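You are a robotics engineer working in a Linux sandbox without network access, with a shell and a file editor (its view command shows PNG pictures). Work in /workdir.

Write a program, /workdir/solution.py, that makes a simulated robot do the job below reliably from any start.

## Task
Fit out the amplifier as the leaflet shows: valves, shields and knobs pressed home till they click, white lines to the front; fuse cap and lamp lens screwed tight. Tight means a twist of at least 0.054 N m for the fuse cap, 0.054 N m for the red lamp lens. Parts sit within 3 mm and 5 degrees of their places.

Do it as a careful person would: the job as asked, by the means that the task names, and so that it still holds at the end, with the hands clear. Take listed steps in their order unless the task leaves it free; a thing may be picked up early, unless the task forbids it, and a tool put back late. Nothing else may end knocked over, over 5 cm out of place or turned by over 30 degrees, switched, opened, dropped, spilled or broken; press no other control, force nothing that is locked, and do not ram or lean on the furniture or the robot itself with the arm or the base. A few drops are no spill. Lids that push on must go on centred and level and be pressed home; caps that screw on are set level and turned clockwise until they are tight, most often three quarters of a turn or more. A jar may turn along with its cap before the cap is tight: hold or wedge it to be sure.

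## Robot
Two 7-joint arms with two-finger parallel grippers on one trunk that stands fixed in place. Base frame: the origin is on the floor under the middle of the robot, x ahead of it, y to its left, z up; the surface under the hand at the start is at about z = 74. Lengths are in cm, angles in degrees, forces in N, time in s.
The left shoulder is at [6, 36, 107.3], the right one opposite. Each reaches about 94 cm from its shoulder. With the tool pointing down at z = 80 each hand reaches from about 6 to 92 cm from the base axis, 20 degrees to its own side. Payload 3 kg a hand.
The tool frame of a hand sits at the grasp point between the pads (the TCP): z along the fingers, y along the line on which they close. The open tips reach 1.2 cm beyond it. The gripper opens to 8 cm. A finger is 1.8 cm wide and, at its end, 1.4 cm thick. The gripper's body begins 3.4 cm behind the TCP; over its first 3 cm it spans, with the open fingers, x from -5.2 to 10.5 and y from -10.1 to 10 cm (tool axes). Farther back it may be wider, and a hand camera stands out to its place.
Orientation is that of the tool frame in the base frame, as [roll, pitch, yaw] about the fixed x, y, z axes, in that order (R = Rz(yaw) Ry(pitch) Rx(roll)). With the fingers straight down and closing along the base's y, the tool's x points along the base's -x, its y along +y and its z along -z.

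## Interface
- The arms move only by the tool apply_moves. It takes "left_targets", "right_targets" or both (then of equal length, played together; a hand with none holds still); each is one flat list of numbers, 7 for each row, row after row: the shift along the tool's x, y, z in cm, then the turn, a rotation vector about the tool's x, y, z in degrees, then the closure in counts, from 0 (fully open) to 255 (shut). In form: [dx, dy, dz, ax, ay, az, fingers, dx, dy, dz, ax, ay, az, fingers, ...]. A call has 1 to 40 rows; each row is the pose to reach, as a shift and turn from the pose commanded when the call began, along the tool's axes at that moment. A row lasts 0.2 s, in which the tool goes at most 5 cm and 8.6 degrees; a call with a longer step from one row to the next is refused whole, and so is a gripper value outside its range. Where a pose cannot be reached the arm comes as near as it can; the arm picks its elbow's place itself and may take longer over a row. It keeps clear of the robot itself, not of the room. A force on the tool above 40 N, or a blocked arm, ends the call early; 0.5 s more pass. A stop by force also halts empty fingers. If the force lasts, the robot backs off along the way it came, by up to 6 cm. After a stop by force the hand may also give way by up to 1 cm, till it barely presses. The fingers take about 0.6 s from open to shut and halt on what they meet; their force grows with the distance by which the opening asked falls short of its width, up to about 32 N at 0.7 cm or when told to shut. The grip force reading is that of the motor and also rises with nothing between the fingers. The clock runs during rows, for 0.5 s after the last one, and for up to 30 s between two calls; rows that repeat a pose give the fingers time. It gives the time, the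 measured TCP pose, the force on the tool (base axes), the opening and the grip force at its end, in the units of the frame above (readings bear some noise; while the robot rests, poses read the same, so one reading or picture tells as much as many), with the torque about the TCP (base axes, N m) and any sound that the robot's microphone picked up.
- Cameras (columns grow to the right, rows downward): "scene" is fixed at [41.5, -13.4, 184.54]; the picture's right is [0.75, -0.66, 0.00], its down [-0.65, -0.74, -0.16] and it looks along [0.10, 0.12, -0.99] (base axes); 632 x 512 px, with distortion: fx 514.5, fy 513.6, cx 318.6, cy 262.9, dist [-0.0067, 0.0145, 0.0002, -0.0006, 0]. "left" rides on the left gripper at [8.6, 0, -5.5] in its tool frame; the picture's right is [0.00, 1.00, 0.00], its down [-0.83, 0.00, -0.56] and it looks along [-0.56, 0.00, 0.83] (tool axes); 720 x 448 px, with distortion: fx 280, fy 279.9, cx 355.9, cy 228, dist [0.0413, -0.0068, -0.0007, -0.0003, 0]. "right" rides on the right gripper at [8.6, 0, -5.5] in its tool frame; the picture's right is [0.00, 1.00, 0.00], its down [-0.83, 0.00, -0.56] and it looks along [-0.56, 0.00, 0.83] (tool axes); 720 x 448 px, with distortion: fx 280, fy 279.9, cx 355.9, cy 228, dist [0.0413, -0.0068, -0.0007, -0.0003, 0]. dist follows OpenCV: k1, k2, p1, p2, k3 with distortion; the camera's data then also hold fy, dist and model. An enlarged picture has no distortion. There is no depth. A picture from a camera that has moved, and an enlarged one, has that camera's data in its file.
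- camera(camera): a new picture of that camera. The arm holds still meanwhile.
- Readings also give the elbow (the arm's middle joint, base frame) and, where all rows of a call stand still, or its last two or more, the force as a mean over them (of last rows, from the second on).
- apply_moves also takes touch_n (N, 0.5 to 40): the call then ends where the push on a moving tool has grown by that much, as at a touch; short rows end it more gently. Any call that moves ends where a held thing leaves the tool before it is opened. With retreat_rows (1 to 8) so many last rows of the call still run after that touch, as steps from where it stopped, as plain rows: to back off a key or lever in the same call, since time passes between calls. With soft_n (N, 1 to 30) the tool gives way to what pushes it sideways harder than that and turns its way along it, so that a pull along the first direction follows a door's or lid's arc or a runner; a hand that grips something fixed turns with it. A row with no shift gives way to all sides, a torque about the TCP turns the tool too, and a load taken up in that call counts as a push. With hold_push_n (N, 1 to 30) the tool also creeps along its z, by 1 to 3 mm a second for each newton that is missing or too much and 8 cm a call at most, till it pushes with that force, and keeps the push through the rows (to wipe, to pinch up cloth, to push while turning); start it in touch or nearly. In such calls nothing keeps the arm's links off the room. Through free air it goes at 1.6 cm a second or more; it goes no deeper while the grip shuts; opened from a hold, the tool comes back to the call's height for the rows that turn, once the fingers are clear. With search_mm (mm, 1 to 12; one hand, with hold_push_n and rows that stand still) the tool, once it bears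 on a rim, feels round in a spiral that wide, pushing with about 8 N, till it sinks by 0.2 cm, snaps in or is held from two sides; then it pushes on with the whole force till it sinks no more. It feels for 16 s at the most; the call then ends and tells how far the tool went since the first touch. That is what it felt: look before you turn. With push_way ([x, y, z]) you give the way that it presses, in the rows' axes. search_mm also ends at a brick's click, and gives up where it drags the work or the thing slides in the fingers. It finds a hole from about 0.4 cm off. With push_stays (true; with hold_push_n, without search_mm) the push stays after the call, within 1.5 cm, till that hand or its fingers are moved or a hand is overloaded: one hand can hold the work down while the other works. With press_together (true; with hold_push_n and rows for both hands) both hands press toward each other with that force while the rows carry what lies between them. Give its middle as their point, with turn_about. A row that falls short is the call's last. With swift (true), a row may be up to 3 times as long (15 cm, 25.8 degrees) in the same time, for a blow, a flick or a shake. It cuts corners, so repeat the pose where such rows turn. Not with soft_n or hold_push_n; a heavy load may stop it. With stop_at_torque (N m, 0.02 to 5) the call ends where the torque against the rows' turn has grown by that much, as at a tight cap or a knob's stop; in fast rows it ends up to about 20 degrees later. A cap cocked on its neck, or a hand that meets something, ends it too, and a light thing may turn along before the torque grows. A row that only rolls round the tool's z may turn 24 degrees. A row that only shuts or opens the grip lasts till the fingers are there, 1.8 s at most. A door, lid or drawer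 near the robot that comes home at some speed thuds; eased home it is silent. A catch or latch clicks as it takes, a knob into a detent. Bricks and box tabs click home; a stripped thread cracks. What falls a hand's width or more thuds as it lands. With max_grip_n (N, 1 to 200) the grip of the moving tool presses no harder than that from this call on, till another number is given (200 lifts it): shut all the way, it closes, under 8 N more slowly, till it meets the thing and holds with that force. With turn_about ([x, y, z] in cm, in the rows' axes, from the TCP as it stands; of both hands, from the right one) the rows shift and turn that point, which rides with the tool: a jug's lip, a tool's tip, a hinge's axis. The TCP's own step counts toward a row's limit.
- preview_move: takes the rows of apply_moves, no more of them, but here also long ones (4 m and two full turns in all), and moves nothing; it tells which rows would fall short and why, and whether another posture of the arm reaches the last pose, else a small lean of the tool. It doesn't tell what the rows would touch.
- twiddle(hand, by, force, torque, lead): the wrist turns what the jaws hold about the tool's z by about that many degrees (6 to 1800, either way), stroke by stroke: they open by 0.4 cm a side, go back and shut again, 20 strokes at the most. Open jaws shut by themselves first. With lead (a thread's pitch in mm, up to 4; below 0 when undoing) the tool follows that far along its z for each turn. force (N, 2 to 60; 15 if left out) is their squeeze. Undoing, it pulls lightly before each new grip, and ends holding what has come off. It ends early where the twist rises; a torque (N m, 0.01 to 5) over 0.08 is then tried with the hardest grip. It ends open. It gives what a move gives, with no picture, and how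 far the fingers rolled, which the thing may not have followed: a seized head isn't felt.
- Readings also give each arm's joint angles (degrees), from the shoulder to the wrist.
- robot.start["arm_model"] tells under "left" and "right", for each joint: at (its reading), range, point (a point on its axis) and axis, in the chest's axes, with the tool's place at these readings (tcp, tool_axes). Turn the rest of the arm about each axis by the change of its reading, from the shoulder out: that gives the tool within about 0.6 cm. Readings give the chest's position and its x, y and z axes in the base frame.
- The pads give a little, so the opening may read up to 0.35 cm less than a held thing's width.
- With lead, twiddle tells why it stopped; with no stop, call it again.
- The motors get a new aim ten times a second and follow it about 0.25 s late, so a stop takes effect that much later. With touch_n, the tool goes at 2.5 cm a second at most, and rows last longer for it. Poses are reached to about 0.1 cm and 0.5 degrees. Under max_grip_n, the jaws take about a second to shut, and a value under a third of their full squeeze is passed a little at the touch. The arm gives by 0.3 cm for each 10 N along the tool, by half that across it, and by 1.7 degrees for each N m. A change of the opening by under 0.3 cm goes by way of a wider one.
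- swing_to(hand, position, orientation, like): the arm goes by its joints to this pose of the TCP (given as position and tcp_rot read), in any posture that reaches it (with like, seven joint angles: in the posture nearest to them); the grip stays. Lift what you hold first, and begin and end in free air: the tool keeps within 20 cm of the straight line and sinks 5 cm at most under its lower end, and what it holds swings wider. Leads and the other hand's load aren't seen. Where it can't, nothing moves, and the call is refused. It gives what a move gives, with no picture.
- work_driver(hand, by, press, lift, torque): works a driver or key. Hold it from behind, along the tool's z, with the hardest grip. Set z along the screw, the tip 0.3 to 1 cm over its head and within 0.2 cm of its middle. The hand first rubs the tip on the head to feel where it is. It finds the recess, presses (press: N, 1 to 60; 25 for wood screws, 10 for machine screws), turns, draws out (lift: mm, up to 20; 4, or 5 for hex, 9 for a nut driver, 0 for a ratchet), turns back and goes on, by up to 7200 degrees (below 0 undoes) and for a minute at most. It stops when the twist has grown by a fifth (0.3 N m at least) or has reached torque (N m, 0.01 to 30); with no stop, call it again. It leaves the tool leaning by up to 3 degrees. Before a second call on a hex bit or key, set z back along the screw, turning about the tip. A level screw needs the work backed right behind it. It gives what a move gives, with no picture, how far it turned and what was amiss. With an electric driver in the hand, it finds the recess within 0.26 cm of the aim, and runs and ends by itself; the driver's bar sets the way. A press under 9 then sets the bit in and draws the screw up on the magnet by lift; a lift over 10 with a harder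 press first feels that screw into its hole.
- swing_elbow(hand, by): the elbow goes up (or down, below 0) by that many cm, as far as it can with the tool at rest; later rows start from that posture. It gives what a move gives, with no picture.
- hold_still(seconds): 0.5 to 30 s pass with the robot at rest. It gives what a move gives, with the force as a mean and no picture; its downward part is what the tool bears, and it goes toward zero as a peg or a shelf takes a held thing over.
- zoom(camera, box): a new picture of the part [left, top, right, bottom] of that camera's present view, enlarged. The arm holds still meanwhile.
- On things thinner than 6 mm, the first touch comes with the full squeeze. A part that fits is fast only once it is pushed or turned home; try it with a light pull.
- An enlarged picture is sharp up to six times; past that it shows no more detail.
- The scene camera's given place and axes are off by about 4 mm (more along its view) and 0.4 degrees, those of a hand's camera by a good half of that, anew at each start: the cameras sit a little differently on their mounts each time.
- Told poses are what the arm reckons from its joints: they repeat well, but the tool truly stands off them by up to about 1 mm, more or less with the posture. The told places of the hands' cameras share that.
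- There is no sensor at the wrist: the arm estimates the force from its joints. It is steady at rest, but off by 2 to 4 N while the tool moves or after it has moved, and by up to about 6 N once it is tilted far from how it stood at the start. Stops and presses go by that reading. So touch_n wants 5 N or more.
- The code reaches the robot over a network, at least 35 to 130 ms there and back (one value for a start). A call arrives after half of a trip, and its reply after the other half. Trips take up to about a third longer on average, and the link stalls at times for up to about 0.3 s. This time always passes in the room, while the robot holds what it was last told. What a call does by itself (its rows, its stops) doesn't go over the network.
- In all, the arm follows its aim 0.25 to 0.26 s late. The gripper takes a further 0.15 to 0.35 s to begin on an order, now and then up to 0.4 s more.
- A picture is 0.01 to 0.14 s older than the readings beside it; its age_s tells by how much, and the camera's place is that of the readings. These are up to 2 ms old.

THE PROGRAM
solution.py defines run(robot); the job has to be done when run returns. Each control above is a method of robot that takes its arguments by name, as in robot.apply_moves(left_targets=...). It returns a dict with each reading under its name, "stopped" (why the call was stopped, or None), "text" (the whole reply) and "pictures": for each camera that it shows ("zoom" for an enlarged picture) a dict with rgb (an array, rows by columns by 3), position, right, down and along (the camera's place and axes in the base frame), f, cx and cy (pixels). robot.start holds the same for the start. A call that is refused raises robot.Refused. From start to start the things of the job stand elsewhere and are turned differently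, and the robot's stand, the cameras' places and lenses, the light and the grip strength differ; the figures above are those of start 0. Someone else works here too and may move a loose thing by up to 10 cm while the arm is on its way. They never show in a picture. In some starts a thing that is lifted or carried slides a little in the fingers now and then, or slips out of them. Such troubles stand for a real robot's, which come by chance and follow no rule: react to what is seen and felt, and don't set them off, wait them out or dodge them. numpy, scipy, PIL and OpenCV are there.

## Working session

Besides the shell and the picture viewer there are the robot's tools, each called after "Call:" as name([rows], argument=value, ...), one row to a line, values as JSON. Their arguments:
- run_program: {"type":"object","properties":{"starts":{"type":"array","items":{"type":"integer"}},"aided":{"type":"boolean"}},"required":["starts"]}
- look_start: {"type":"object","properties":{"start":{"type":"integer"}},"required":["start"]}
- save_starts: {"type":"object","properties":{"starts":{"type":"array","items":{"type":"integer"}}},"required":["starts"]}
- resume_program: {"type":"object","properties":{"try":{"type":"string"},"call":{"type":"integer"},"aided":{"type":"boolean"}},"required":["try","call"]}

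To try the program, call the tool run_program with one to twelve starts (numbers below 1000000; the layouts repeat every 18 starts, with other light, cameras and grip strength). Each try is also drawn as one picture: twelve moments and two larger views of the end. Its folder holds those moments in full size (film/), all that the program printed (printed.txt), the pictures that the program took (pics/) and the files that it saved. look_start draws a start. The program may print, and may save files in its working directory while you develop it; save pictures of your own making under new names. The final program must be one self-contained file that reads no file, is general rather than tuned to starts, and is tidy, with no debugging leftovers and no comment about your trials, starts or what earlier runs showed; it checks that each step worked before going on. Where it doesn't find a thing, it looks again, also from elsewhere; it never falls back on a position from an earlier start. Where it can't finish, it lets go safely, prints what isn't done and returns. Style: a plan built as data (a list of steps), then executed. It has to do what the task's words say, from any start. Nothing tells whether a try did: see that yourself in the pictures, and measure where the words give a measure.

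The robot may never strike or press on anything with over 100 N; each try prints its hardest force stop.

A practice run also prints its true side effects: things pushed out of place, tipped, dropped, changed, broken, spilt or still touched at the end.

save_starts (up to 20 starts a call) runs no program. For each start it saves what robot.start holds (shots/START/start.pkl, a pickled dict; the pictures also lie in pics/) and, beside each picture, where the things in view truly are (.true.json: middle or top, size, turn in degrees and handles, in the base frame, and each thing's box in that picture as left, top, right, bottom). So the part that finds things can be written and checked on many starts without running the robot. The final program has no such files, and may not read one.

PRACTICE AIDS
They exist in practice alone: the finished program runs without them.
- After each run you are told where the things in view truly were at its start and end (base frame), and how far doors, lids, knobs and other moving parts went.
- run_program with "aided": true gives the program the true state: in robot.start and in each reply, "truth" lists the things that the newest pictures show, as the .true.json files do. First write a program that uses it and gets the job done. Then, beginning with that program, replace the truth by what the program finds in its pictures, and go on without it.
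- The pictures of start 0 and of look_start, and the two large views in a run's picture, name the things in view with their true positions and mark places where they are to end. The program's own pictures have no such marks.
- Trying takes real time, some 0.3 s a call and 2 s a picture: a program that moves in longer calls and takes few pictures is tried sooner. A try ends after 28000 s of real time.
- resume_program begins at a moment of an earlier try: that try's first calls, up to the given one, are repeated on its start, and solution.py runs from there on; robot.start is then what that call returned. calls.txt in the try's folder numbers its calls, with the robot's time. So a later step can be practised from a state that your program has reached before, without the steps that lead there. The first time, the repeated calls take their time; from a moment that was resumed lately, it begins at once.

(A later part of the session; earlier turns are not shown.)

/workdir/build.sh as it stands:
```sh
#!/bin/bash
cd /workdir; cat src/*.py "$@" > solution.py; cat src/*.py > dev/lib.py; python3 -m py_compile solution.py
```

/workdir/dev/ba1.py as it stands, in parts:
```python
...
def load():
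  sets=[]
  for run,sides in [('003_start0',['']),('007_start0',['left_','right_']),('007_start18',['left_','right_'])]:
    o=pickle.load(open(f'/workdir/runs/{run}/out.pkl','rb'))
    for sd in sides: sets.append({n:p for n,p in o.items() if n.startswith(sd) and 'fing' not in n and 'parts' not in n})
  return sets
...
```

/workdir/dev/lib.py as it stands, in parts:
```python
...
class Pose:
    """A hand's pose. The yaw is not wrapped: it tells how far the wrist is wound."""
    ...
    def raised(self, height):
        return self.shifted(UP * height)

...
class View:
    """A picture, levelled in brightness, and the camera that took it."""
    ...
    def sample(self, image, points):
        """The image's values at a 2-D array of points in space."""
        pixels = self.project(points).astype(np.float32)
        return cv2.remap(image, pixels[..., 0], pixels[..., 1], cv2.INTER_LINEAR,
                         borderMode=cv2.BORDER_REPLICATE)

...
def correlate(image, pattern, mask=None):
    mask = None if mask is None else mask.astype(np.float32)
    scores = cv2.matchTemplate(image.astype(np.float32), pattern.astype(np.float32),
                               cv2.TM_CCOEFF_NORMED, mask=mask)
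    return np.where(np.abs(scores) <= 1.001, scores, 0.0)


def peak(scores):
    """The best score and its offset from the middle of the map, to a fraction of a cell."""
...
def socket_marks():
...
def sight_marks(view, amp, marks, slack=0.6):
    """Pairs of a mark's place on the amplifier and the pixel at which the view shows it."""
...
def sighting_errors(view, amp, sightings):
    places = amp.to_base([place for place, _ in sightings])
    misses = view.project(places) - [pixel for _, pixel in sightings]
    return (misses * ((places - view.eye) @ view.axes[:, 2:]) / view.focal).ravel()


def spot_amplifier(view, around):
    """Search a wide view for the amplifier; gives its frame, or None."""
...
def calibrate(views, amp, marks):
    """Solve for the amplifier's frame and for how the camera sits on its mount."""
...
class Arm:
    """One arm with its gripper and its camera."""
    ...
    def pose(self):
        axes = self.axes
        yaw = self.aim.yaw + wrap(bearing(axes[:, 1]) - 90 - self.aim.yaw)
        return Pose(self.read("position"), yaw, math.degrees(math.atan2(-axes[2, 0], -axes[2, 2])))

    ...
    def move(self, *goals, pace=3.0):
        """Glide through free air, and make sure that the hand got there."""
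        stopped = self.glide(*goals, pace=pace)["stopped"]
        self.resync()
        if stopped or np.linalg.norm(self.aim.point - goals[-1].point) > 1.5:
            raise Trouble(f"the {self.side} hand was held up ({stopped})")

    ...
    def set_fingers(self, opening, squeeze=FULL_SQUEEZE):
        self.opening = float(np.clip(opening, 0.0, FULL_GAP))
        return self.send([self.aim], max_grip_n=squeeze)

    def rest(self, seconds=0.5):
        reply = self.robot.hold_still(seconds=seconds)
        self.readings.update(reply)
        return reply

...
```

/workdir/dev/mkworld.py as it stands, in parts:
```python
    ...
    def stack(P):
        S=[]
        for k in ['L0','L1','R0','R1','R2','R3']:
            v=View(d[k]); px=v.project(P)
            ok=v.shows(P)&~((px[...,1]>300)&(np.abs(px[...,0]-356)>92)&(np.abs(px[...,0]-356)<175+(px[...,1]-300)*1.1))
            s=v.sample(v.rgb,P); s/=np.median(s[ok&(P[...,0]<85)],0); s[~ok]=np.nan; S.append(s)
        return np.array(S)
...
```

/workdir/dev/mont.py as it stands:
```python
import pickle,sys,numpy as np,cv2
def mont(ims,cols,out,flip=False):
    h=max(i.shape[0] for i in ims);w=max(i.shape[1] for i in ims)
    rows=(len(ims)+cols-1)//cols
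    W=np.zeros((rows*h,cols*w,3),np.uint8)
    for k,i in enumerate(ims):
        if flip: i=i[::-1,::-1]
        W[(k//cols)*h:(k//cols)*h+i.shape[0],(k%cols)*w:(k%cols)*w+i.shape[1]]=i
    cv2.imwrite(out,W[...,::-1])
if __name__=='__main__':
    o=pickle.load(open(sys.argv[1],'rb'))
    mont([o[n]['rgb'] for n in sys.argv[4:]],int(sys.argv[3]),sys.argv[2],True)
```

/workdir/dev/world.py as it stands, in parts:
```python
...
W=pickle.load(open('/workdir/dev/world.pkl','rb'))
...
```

Call:
run_program(starts=[4,5,8,17], aided=true)

```text
start 4: the program ran to its end; ended at 111 s after 59 calls; force stops 0; side effects: none; picture: runs/011_start4/film.png
truly, at the start (base frame, cm): fuse middle [58.5, 15.5, 75.9], turned -64.0 degrees; small preamp valve middle [62.3, 17.4, 77.7], turned -64.0 degrees; valve shield middle [75.3, -27.0, 76.9], turned -113.0 degrees; small preamp valve middle [68.6, 20.4, 77.7], turned -64.0 degrees; valve shield middle [73.1, -42.2, 76.9], turned -89.0 degrees; small preamp valve middle [74.9, 23.5, 77.7], turned -64.0 degrees; valve shield middle [80.6, -40.0, 76.9], turned -67.0 degrees; black power valve middle [64.9, 25.3, 79.5], turned -64.0 degrees; black power valve middle [71.1, 28.4, 79.5], turned -64.0 degrees; red rectifier valve middle [58.6, 22.2, 78.7], turned -64.0 degrees; cream knob middle [55.9, -28.4, 74.8], turned -107.0 degrees; cream knob middle [74.6, -36.0, 74.8], turned -99.0 degrees; cream knob middle [52.6, -36.0, 74.8], turned -84.0 degrees; cream knob middle [78.9, -34.2, 74.8], turned -111.0 degrees; cream knob middle [66.4, -38.7, 74.8], turned -83.0 degrees; fuse cap middle [82.8, -44.7, 75.0], turned 24.0 degrees
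truly, at the end (base frame, cm): fuse middle [58.5, 15.5, 75.9], turned -64.0 degrees; small preamp valve middle [62.3, 17.4, 77.7], turned -64.0 degrees; valve shield middle [75.3, -27.0, 76.9], turned -113.0 degrees; small preamp valve middle [68.6, 20.4, 77.7], turned -64.0 degrees; valve shield middle [73.1, -42.2, 76.9], turned -89.0 degrees; small preamp valve middle [74.9, 23.5, 77.7], turned -64.0 degrees; valve shield middle [80.6, -40.0, 76.9], turned -67.0 degrees; black power valve middle [64.9, 25.3, 79.5], turned -64.0 degrees; black power valve middle [71.1, 28.4, 79.5], turned -64.0 degrees; red rectifier valve middle [58.6, 22.2, 78.7], turned -64.0 degrees; cream knob middle [55.9, -28.4, 74.8], turned -107.0 degrees; cream knob middle [74.6, -36.0, 74.8], turned -99.0 degrees; cream knob middle [52.6, -36.0, 74.8], turned -84.0 degrees; cream knob middle [78.9, -34.2, 74.8], turned -111.0 degrees; cream knob middle [66.4, -38.7, 74.8], turned -83.0 degrees; fuse cap middle [82.8, -44.7, 75.0], turned 24.0 degrees
skip left 0 -25 -3.5797544133287857
skip left -90 -20 0.18795269866568276

start 5: the program ran to its end; ended at 116 s after 65 calls; force stops 0; side effects: none; picture: runs/011_start5/film.png
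truly, at the start (base frame, cm): fuse middle [54.7, 28.2, 75.9], turned -60.0 degrees; small preamp valve middle [58.3, 30.3, 77.7], turned -60.0 degrees; valve shield middle [77.9, -21.0, 76.9], turned -99.0 degrees; small preamp valve middle [64.4, 33.8, 77.7], turned -60.0 degrees; valve shield middle [71.9, -24.9, 76.9], turned -124.0 degrees; small preamp valve middle [70.5, 37.3, 77.7], turned -60.0 degrees; valve shield middle [79.7, -31.5, 76.9], turned -88.0 degrees; black power valve middle [60.4, 38.4, 79.5], turned -60.0 degrees; black power valve middle [66.4, 41.9, 79.5], turned -60.0 degrees; red rectifier valve middle [54.3, 34.9, 78.7], turned -60.0 degrees; cream knob middle [46.5, -8.0, 74.8], turned -127.0 degrees; cream knob middle [49.7, -24.1, 74.8], turned -89.0 degrees; cream knob middle [66.8, -32.8, 74.8], turned -121.0 degrees; cream knob middle [62.5, -18.4, 74.8], turned 17.0 degrees; cream knob middle [65.0, -26.7, 74.8], turned -116.0 degrees; fuse cap middle [71.3, -15.8, 75.0], turned 67.0 degrees
truly, at the end (base frame, cm): fuse middle [54.7, 28.2, 75.9], turned -60.0 degrees; small preamp valve middle [58.3, 30.3, 77.7], turned -60.0 degrees; valve shield middle [77.9, -21.0, 76.9], turned -99.0 degrees; small preamp valve middle [64.4, 33.8, 77.7], turned -60.0 degrees; valve shield middle [71.9, -24.9, 76.9], turned -124.0 degrees; small preamp valve middle [70.5, 37.3, 77.7], turned -60.0 degrees; valve shield middle [79.7, -31.5, 76.9], turned -88.0 degrees; black power valve middle [60.4, 38.4, 79.5], turned -60.0 degrees; black power valve middle [66.4, 41.9, 79.5], turned -60.0 degrees; red rectifier valve middle [54.3, 34.9, 78.7], turned -60.0 degrees; cream knob middle [46.5, -8.0, 74.8], turned -127.0 degrees; cream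 knob middle [49.7, -24.1, 74.8], turned -89.0 degrees; cream knob middle [66.8, -32.8, 74.8], turned -121.0 degrees; cream knob middle [62.5, -18.4, 74.8], turned 17.0 degrees; cream knob middle [65.0, -26.7, 74.8], turned -116.0 degrees; fuse cap middle [71.3, -15.8, 75.0], turned 67.0 degrees

start 8: the program ran to its end; ended at 106 s after 59 calls; force stops 0; side effects: none; picture: runs/011_start8/film.png
truly, at the start (base frame, cm): fuse middle [62.8, 34.9, 75.9], turned -91.0 degrees; small preamp valve middle [67.0, 34.9, 77.7], turned -91.0 degrees; valve shield middle [79.2, -15.0, 76.9], turned -59.0 degrees; small preamp valve middle [74.0, 34.8, 77.7], turned -91.0 degrees; valve shield middle [88.7, -20.2, 76.9], turned -114.0 degrees; small preamp valve middle [81.0, 34.7, 77.7], turned -91.0 degrees; valve shield middle [79.1, -30.8, 76.9], turned -86.0 degrees; black power valve middle [72.9, 40.8, 79.5], turned -91.0 degrees; black power valve middle [79.9, 40.7, 79.5], turned -91.0 degrees; red rectifier valve middle [65.9, 40.9, 78.7], turned -91.0 degrees; cream knob middle [69.3, -12.5, 74.8], turned -67.0 degrees; cream knob middle [50.0, -12.7, 74.8], turned 121.0 degrees; cream knob middle [57.6, -25.2, 74.8], turned -80.0 degrees; cream knob middle [60.1, -14.3, 74.8], turned -97.0 degrees; cream knob middle [79.2, -23.3, 74.8], turned 108.0 degrees; fuse cap middle [88.1, -27.1, 75.0], turned -54.0 degrees
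truly, at the end (base frame, cm): fuse middle [62.8, 34.9, 75.9], turned -91.0 degrees; small preamp valve middle [67.0, 34.9, 77.7], turned -91.0 degrees; valve shield middle [79.2, -15.0, 76.9], turned -59.0 degrees; small preamp valve middle [74.0, 34.8, 77.7], turned -91.0 degrees; valve shield middle [88.7, -20.2, 76.9], turned -114.0 degrees; small preamp valve middle [81.0, 34.7, 77.7], turned -91.0 degrees; valve shield middle [79.1, -30.8, 76.9], turned -86.0 degrees; black power valve middle [72.9, 40.8, 79.5], turned -91.0 degrees; black power valve middle [79.9, 40.7, 79.5], turned -91.0 degrees; red rectifier valve middle [65.9, 40.9, 78.7], turned -91.0 degrees; cream knob middle [69.3, -12.5, 74.8], turned -67.0 degrees; cream knob middle [50.0, -12.7, 74.8], turned 121.0 degrees; cream knob middle [57.6, -25.2, 74.8], turned -80.0 degrees; cream knob middle [60.1, -14.3, 74.8], turned -97.0 degrees; cream knob middle [79.2, -23.3, 74.8], turned 108.0 degrees; fuse cap middle [88.1, -27.1, 75.0], turned -54.0 degrees
skip right 0 -25 -1.576868161930065
skip right 80 0 -10.0

start 17: the program ran to its end; ended at 120 s after 65 calls; force stops 0; side effects: none; picture: runs/011_start17/film.png
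truly, at the start (base frame, cm): fuse middle [58.2, 26.2, 75.9], turned -76.0 degrees; small preamp valve middle [62.2, 27.2, 77.7], turned -76.0 degrees; valve shield middle [80.7, -25.8, 76.9], turned 97.0 degrees; small preamp valve middle [69.0, 29.0, 77.7], turned -76.0 degrees; valve shield middle [71.4, -33.3, 76.9], turned -95.0 degrees; small preamp valve middle [75.8, 30.7, 77.7], turned -76.0 degrees; valve shield middle [69.1, -39.0, 76.9], turned -110.0 degrees; black power valve middle [66.4, 34.5, 79.5], turned -76.0 degrees; black power valve middle [73.1, 36.2, 79.5], turned -76.0 degrees; red rectifier valve middle [59.6, 32.7, 78.7], turned -76.0 degrees; cream knob middle [50.2, -14.0, 74.8], turned -113.0 degrees; cream knob middle [49.4, -30.2, 74.8], turned -33.0 degrees; cream knob middle [59.7, -27.3, 74.8], turned 7.0 degrees; cream knob middle [57.5, -22.6, 74.8], turned -120.0 degrees; cream knob middle [65.8, -30.8, 74.8], turned -85.0 degrees; fuse cap middle [83.8, -33.3, 75.0], turned 130.0 degrees
truly, at the end (base frame, cm): fuse middle [58.2, 26.2, 75.9], turned -76.0 degrees; small preamp valve middle [62.2, 27.2, 77.7], turned -76.0 degrees; valve shield middle [80.7, -25.8, 76.9], turned 97.0 degrees; small preamp valve middle [69.0, 29.0, 77.7], turned -76.0 degrees; valve shield middle [71.4, -33.3, 76.9], turned -95.0 degrees; small preamp valve middle [75.8, 30.7, 77.7], turned -76.0 degrees; valve shield middle [69.1, -39.0, 76.9], turned -110.0 degrees; black power valve middle [66.4, 34.5, 79.5], turned -76.0 degrees; black power valve middle [73.1, 36.2, 79.5], turned -76.0 degrees; red rectifier valve middle [59.6, 32.7, 78.7], turned -76.0 degrees; cream knob middle [50.2, -14.0, 74.8], turned -113.0 degrees; cream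 knob middle [49.4, -30.2, 74.8], turned -33.0 degrees; cream knob middle [59.7, -27.3, 74.8], turned 7.0 degrees; cream knob middle [57.5, -22.6, 74.8], turned -120.0 degrees; cream knob middle [65.8, -30.8, 74.8], turned -85.0 degrees; fuse cap middle [83.8, -33.3, 75.0], turned 130.0 degrees
```

```bash
cd /workdir/dev && cat > t3.py <<'EOF'
from world import *
from mont import mont
ims=[];F={}
for n in (4,5,8,17):
    d=pickle.load(open(f'../runs/011_start{n}/out.pkl','rb'))
    for side in ('right','left'):
        amp=spot_amplifier(View(d[side,'wide']),(66,0))
        K=[k for k in d if k[0]==side and isinstance(k[1],tuple)]
        vs=[View(d[k]) for k in K]
        try: a,m=calibrate(vs,amp,socket_marks())
        except Trouble as e: print(n,side,e,[len(sight_marks(v,amp,socket_marks(),1.)) for v in vs]); continue
        S=[sight_marks(v,a,socket_marks(),.3) for v in vs]
        print(n,side,a.origin-W[n]['amp'][0].round(0),'%.2f'%a.yaw,m,[len(s) for s in S],np.array([100*np.sqrt(np.mean(sighting_errors(v,a,s)**2)) for v,s in zip(vs,S) if s]).round(1))
        p=d[side,'park']; v=View(p,m)
        # fingers, resampled on a plane through the TCP facing the camera
        u,w=np.mgrid[-2:2:.02,-6:6:.02]; P=np.stack([u*.56,w,u*.83],-1)@p['R'].T+p['tcp']
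        F[n,side]=v.sample(v.gray,P)
ref=F[5,'right']
for k,f in F.items():
    o=[]
    for sl in (slice(20,130),slice(470,580)):
        g=lambda i:np.clip(i,.25,.55)
        big=g(f)[10:150,sl.start-15:sl.stop+15]; s,off=peak(correlate(big,g(ref)[25:135,sl])); o.append(off*.02)
    print(k,'up %.3f side %.3f depth %.3f'%((o[0][0]+o[1][0])/2,(o[0][1]+o[1][1])/2,(o[1][1]-o[0][1])/9*10))
cv2.imwrite('../v/a.png',np.clip(np.vstack([F[5,'right'],F[17,'right']])*200,0,255))
EOF
python3 t3.py
```

```text
4 right [-0.06  0.07 -0.  ] 0.31 [-0.02 -0.03  0.04 -0.21 -0.04 -0.16] [5, 2, 2, 5, 1, 3, 1, 2] [0.9 1.8 0.8 1.4 1.5 0.6 1.7 1.1]
4 left the amplifier's sockets are not seen clearly [0, 2, 1, 0, 1, 0]
5 right [ 0.06 -0.03 -0.02] -0.21 [ 0.03  0.11  0.23 -0.16  0.12 -0.01] [5, 2, 2, 5, 1, 3, 1, 2] [1.  0.5 1.1 0.9 3.2 0.7 0.9 0.7]
5 left [-0.18 -0.06  0.02] 0.11 [ 0.03 -0.21  0.02 -0.01  0.14 -0.34] [3, 2, 2, 2, 1, 2, 4, 2] [0.6 1.1 0.7 1.5 1.2 0.8 0.7 1. ]
8 right [-0.01  0.01 -0.06] 0.03 [ 0.15  0.02 -0.01  0.24  0.12  0.03] [2, 2, 1, 3, 1, 3] [0.4 0.6 0.9 0.4 0.4 0.5]
8 left [ 0.16 -0.1   0.03] 0.10 [-0.05 -0.2  -0.09 -0.47 -0.05  0.04] [5, 2, 2, 1, 3, 3, 5, 2] [0.5 0.9 0.4 0.6 1.8 0.9 0.8 0.8]
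17 right [-0.03  0.09 -0.04] 0.05 [-0.19 -0.14  0.02 -0.23  0.17  0.15] [5, 2, 2, 5, 1, 3, 1, 2] [1.  0.9 1.  1.  2.1 1.1 1.3 0.7]
17 left [-0.12  0.17 -0.03] 0.00 [-0.13  0.05 -0.17 -0.26  0.08  0.05] [4, 2, 2, 1, 3, 3, 5, 3] [0.5 1.6 1.2 0.  0.9 0.9 1.  0.6]
(4, 'right') up 0.067 side 0.071 depth -0.028
(5, 'right') up -0.000 side 0.000 depth 0.000
(5, 'left') up 0.126 side -0.005 depth 0.153
(8, 'right') up 0.072 side 0.083 depth -0.045
(8, 'left') up -0.084 side -0.011 depth -0.111
(17, 'right') up 0.055 side 0.022 depth -0.032
(17, 'left') up 0.044 side 0.100 depth 0.084[ WARN:0@6.083] global loadsave.cpp:1063 imwrite_ Unsupported depth image for selected encoder is fallbacked to CV_8U.
```

```bash
cd /workdir && cat > dev/x4.py <<'EOF'
def run(robot):
    rd=dict(robot.start);L=Arm(robot,'left',rd);R=Arm(robot,'right',rd)
    out={}
    for a in (R,L):
        a.move(a.aim.raised(max(0,102-a.aim.point[2])),Pose(np.array([46,30*a.sign,104.]),0,-20))
        def cam(n,box=None):
            p=dict(robot.zoom(camera=a.side,box=box)['pictures']['zoom'] if box else robot.camera(camera=a.side)['pictures'][a.side]); p['tcp']=a.pose.point; p['R']=a.axes; p['gap']=a.gap; out[a.side,n]=p
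        a.rest(1.0); cam('whole'); cam('a',[175,290,295,400]); cam('b',[417,290,537,400])
        a.set_fingers(3); a.rest(1.0); cam('whole3'); cam('a3',[246,290,366,400]); cam('b3',[346,290,466,400])
    pickle.dump(out,open('out.pkl','wb'))
EOF
./build.sh dev/w0.py dev/x0.py dev/x4.py
```

```text
(no output)
```

Call:
run_program(starts=[5], aided=true)

```text
start 5: the program ran to its end; ended at 14 s after 20 calls; force stops 0; side effects: none; picture: runs/012_start5/film.png
truly, at the start (base frame, cm): fuse middle [54.7, 28.2, 75.9], turned -60.0 degrees; small preamp valve middle [58.3, 30.3, 77.7], turned -60.0 degrees; valve shield middle [77.9, -21.0, 76.9], turned -99.0 degrees; small preamp valve middle [64.4, 33.8, 77.7], turned -60.0 degrees; valve shield middle [71.9, -24.9, 76.9], turned -124.0 degrees; small preamp valve middle [70.5, 37.3, 77.7], turned -60.0 degrees; valve shield middle [79.7, -31.5, 76.9], turned -88.0 degrees; black power valve middle [60.4, 38.4, 79.5], turned -60.0 degrees; black power valve middle [66.4, 41.9, 79.5], turned -60.0 degrees; red rectifier valve middle [54.3, 34.9, 78.7], turned -60.0 degrees; cream knob middle [46.5, -8.0, 74.8], turned -127.0 degrees; cream knob middle [49.7, -24.1, 74.8], turned -89.0 degrees; cream knob middle [66.8, -32.8, 74.8], turned -121.0 degrees; cream knob middle [62.5, -18.4, 74.8], turned 17.0 degrees; cream knob middle [65.0, -26.7, 74.8], turned -116.0 degrees; fuse cap middle [71.3, -15.8, 75.0], turned 67.0 degrees
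truly, at the end (base frame, cm): fuse middle [54.7, 28.2, 75.9], turned -60.0 degrees; small preamp valve middle [58.3, 30.3, 77.7], turned -60.0 degrees; valve shield middle [77.9, -21.0, 76.9], turned -99.0 degrees; small preamp valve middle [64.4, 33.8, 77.7], turned -60.0 degrees; valve shield middle [71.9, -24.9, 76.9], turned -124.0 degrees; small preamp valve middle [70.5, 37.3, 77.7], turned -60.0 degrees; valve shield middle [79.7, -31.5, 76.9], turned -88.0 degrees; black power valve middle [60.4, 38.4, 79.5], turned -60.0 degrees; black power valve middle [66.4, 41.9, 79.5], turned -60.0 degrees; red rectifier valve middle [54.3, 34.9, 78.7], turned -60.0 degrees; cream knob middle [46.5, -8.0, 74.8], turned -127.0 degrees; cream knob middle [49.7, -24.1, 74.8], turned -89.0 degrees; cream knob middle [66.8, -32.8, 74.8], turned -121.0 degrees; cream knob middle [62.5, -18.4, 74.8], turned 17.0 degrees; cream knob middle [65.0, -26.7, 74.8], turned -116.0 degrees; fuse cap middle [71.3, -15.8, 75.0], turned 67.0 degrees
```

```bash
cd /workdir/dev && cat > t4.py <<'EOF'
from world import *
from mont import mont
d=pickle.load(open('../runs/012_start5/out.pkl','rb'))
m=np.array([0.03,0.11,0.23,-0.16,0.12,-0.01]); ims=[]
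for n,s in (('a',-1),('b',1)):
    p=d['right',n]; v=View(p,m); print(p['gap'],v.size,(v.told_eye-p['tcp'])@p['R'])
    ims.append((np.clip(p['rgb']/255*2,0,1)**.7*255).astype(np.uint8))
for n,s in (('a',-1),('b',1)):
    p=d['right',n]; v=View(p,m)
    z,x=np.mgrid[-1.2:1.8:.005,-1.5:1.5:.005]; P=np.stack([x,x*0+s*p['gap']/2,z],-1)@p['R'].T+p['tcp']
    im=(np.clip(v.sample(p['rgb'].astype('f'),P)/255*3,0,1)**.7*255).astype(np.uint8)
    for X in (-.9,0,.9): im[::4,int(round((X+1.5)/.005))]=(0,255,0)
    for Z in (0,1.2): im[int(round((Z+1.2)/.005)),::4]=(0,255,0)
    ims.append(im)
mont(ims,2,'../v/a.png')
EOF
python3 t4.py
```

```text
8.0 [720 450] [ 8.55 -0.03 -5.48]
8.0 [720 450] [ 8.55 -0.03 -5.48]
```

View /workdir/v/a.png

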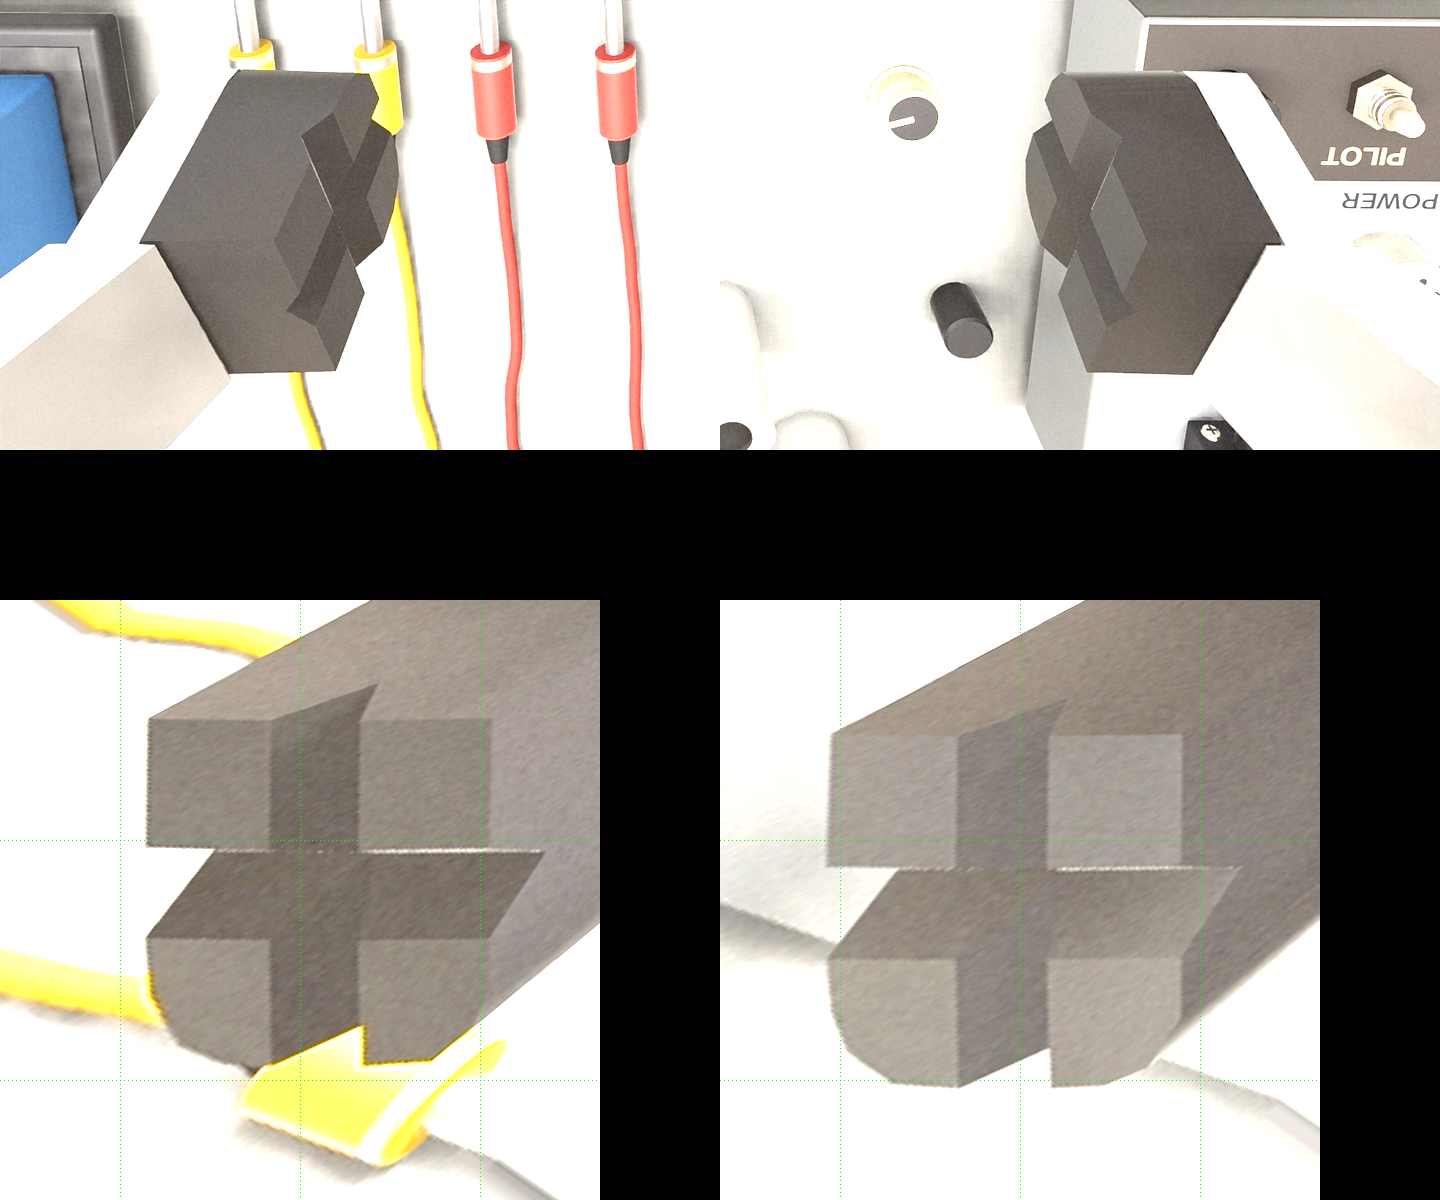

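```bash
cd /workdir/dev && cat > t5.py <<'EOF'
from world import *
d=pickle.load(open('../runs/012_start5/out.pkl','rb'))
m=np.array([0.03,0.11,0.23,-0.16,0.12,-0.01])
for n,s in (('a',-1),('b',1),('a3',-1),('b3',1)):
    p=d['right',n]; v=View(p,m)
    z,y=np.mgrid[-1.:2.6:.005,-.5:.6:.005]; P=np.stack([y*0-.872,s*(y+p['gap']/2),z],-1)@p['R'].T+p['tcp']
    im=v.sample(v.rgb.max(-1),P)<0.55
    c=max(cv2.findContours(im.astype(np.uint8),cv2.RETR_EXTERNAL,cv2.CHAIN_APPROX_NONE)[0],key=len)
    print(n,p['gap'],[(round(q[1]*.005-1,3),round(q[0]*.005-.5,3)) for q in cv2.approxPolyDP(c,2.5,True)[:,0].tolist()])
EOF
python3 t5.py
```

```text
a 8.0 [(-1.0, 0.0), (-0.765, 0.175), (-0.575, 0.285), (-0.56, 0.275), (-0.545, 0.045), (0.08, 0.04), (0.31, 0.2), (0.55, 0.04), (1.04, 0.08), (0.16, -0.36), (-0.195, -0.5), (-0.13, -0.5), (0.695, -0.15), (0.95, -0.015), (1.15, 0.06), (1.265, 0.135), (1.33, 0.145), (1.51, 0.235), (1.495, 0.215), (1.51, 0.195), (1.725, 0.23), (1.74, 0.245), (1.68, 0.28), (1.655, 0.325), (1.7, 0.365), (1.855, 0.59), (2.085, 0.595), (-0.565, 0.595), (-0.565, 0.32), (-0.865, 0.13), (-1.0, 0.025)]
b 8.0 [(-0.74, -0.5), (-0.72, -0.5), (-0.725, -0.45), (-0.705, -0.45), (-0.69, -0.42), (-0.67, -0.425), (-0.685, -0.445), (-0.66, -0.445), (-0.705, -0.465), (-0.705, -0.5), (-0.39, -0.5), (-0.33, -0.46), (-0.31, -0.47), (-0.19, -0.44), (-0.18, -0.415), (-0.175, -0.43), (-0.125, -0.395), (-0.08, -0.425), (-0.09, -0.41), (-0.04, -0.365), (-0.03, -0.39), (0.005, -0.36), (-0.005, -0.34), (0.015, -0.34), (0.015, -0.37), (0.03, -0.37), (0.055, -0.33), (0.08, -0.35), (0.09, -0.325), (0.205, -0.3), (0.2, -0.26), (0.305, -0.225), (0.35, -0.17), (0.425, -0.14), (0.565, -0.04), (0.805, -0.035), (1.025, -0.005), (1.375, 0.095), (1.67, 0.26), (1.83, 0.495), (2.06, 0.5), (2.21, 0.595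), (-0.585, 0.595), (-0.575, -0.035), (-0.51, -0.04), (-0.56, -0.055), (-0.545, -0.085), (-0.58, -0.115), (-0.59, -0.21), (-0.555, -0.22), (-0.565, -0.235), (-0.59, -0.225), (-0.59, -0.265), (-0.635, -0.27), (-0.625, -0.245), (-0.61, -0.25), (-0.62, -0.24), (-0.655, -0.27), (-0.68, -0.24), (-0.68, -0.285), (-0.725, -0.28), (-0.735, -0.305), (-0.71, -0.305), (-0.72, -0.34), (-0.68, -0.305), (-0.665, -0.325), (-0.73, -0.38), (-0.755, -0.345), (-0.765, -0.36), (-0.74, -0.36), (-0.735, -0.42), (-0.705, -0.415), (-0.735, -0.45)]
a3 2.96 [(-0.55, 0.02), (0.09, 0.01), (0.425, 0.095), (0.545, 0.01), (0.855, 0.015), (1.205, 0.04), (1.68, 0.12), (1.765, 0.21), (2.09, 0.215), (2.375, 0.29), (2.41, 0.595), (-0.565, 0.595)]
b3 2.96 [(-0.56, -0.005), (0.085, -0.015), (0.42, 0.07), (0.53, -0.01), (0.98, 0.0), (1.39, 0.045), (1.655, 0.095), (1.75, 0.185), (2.07, 0.19), (2.29, 0.245), (2.39, 0.29), (2.405, 0.595), (-0.575, 0.595)]
```

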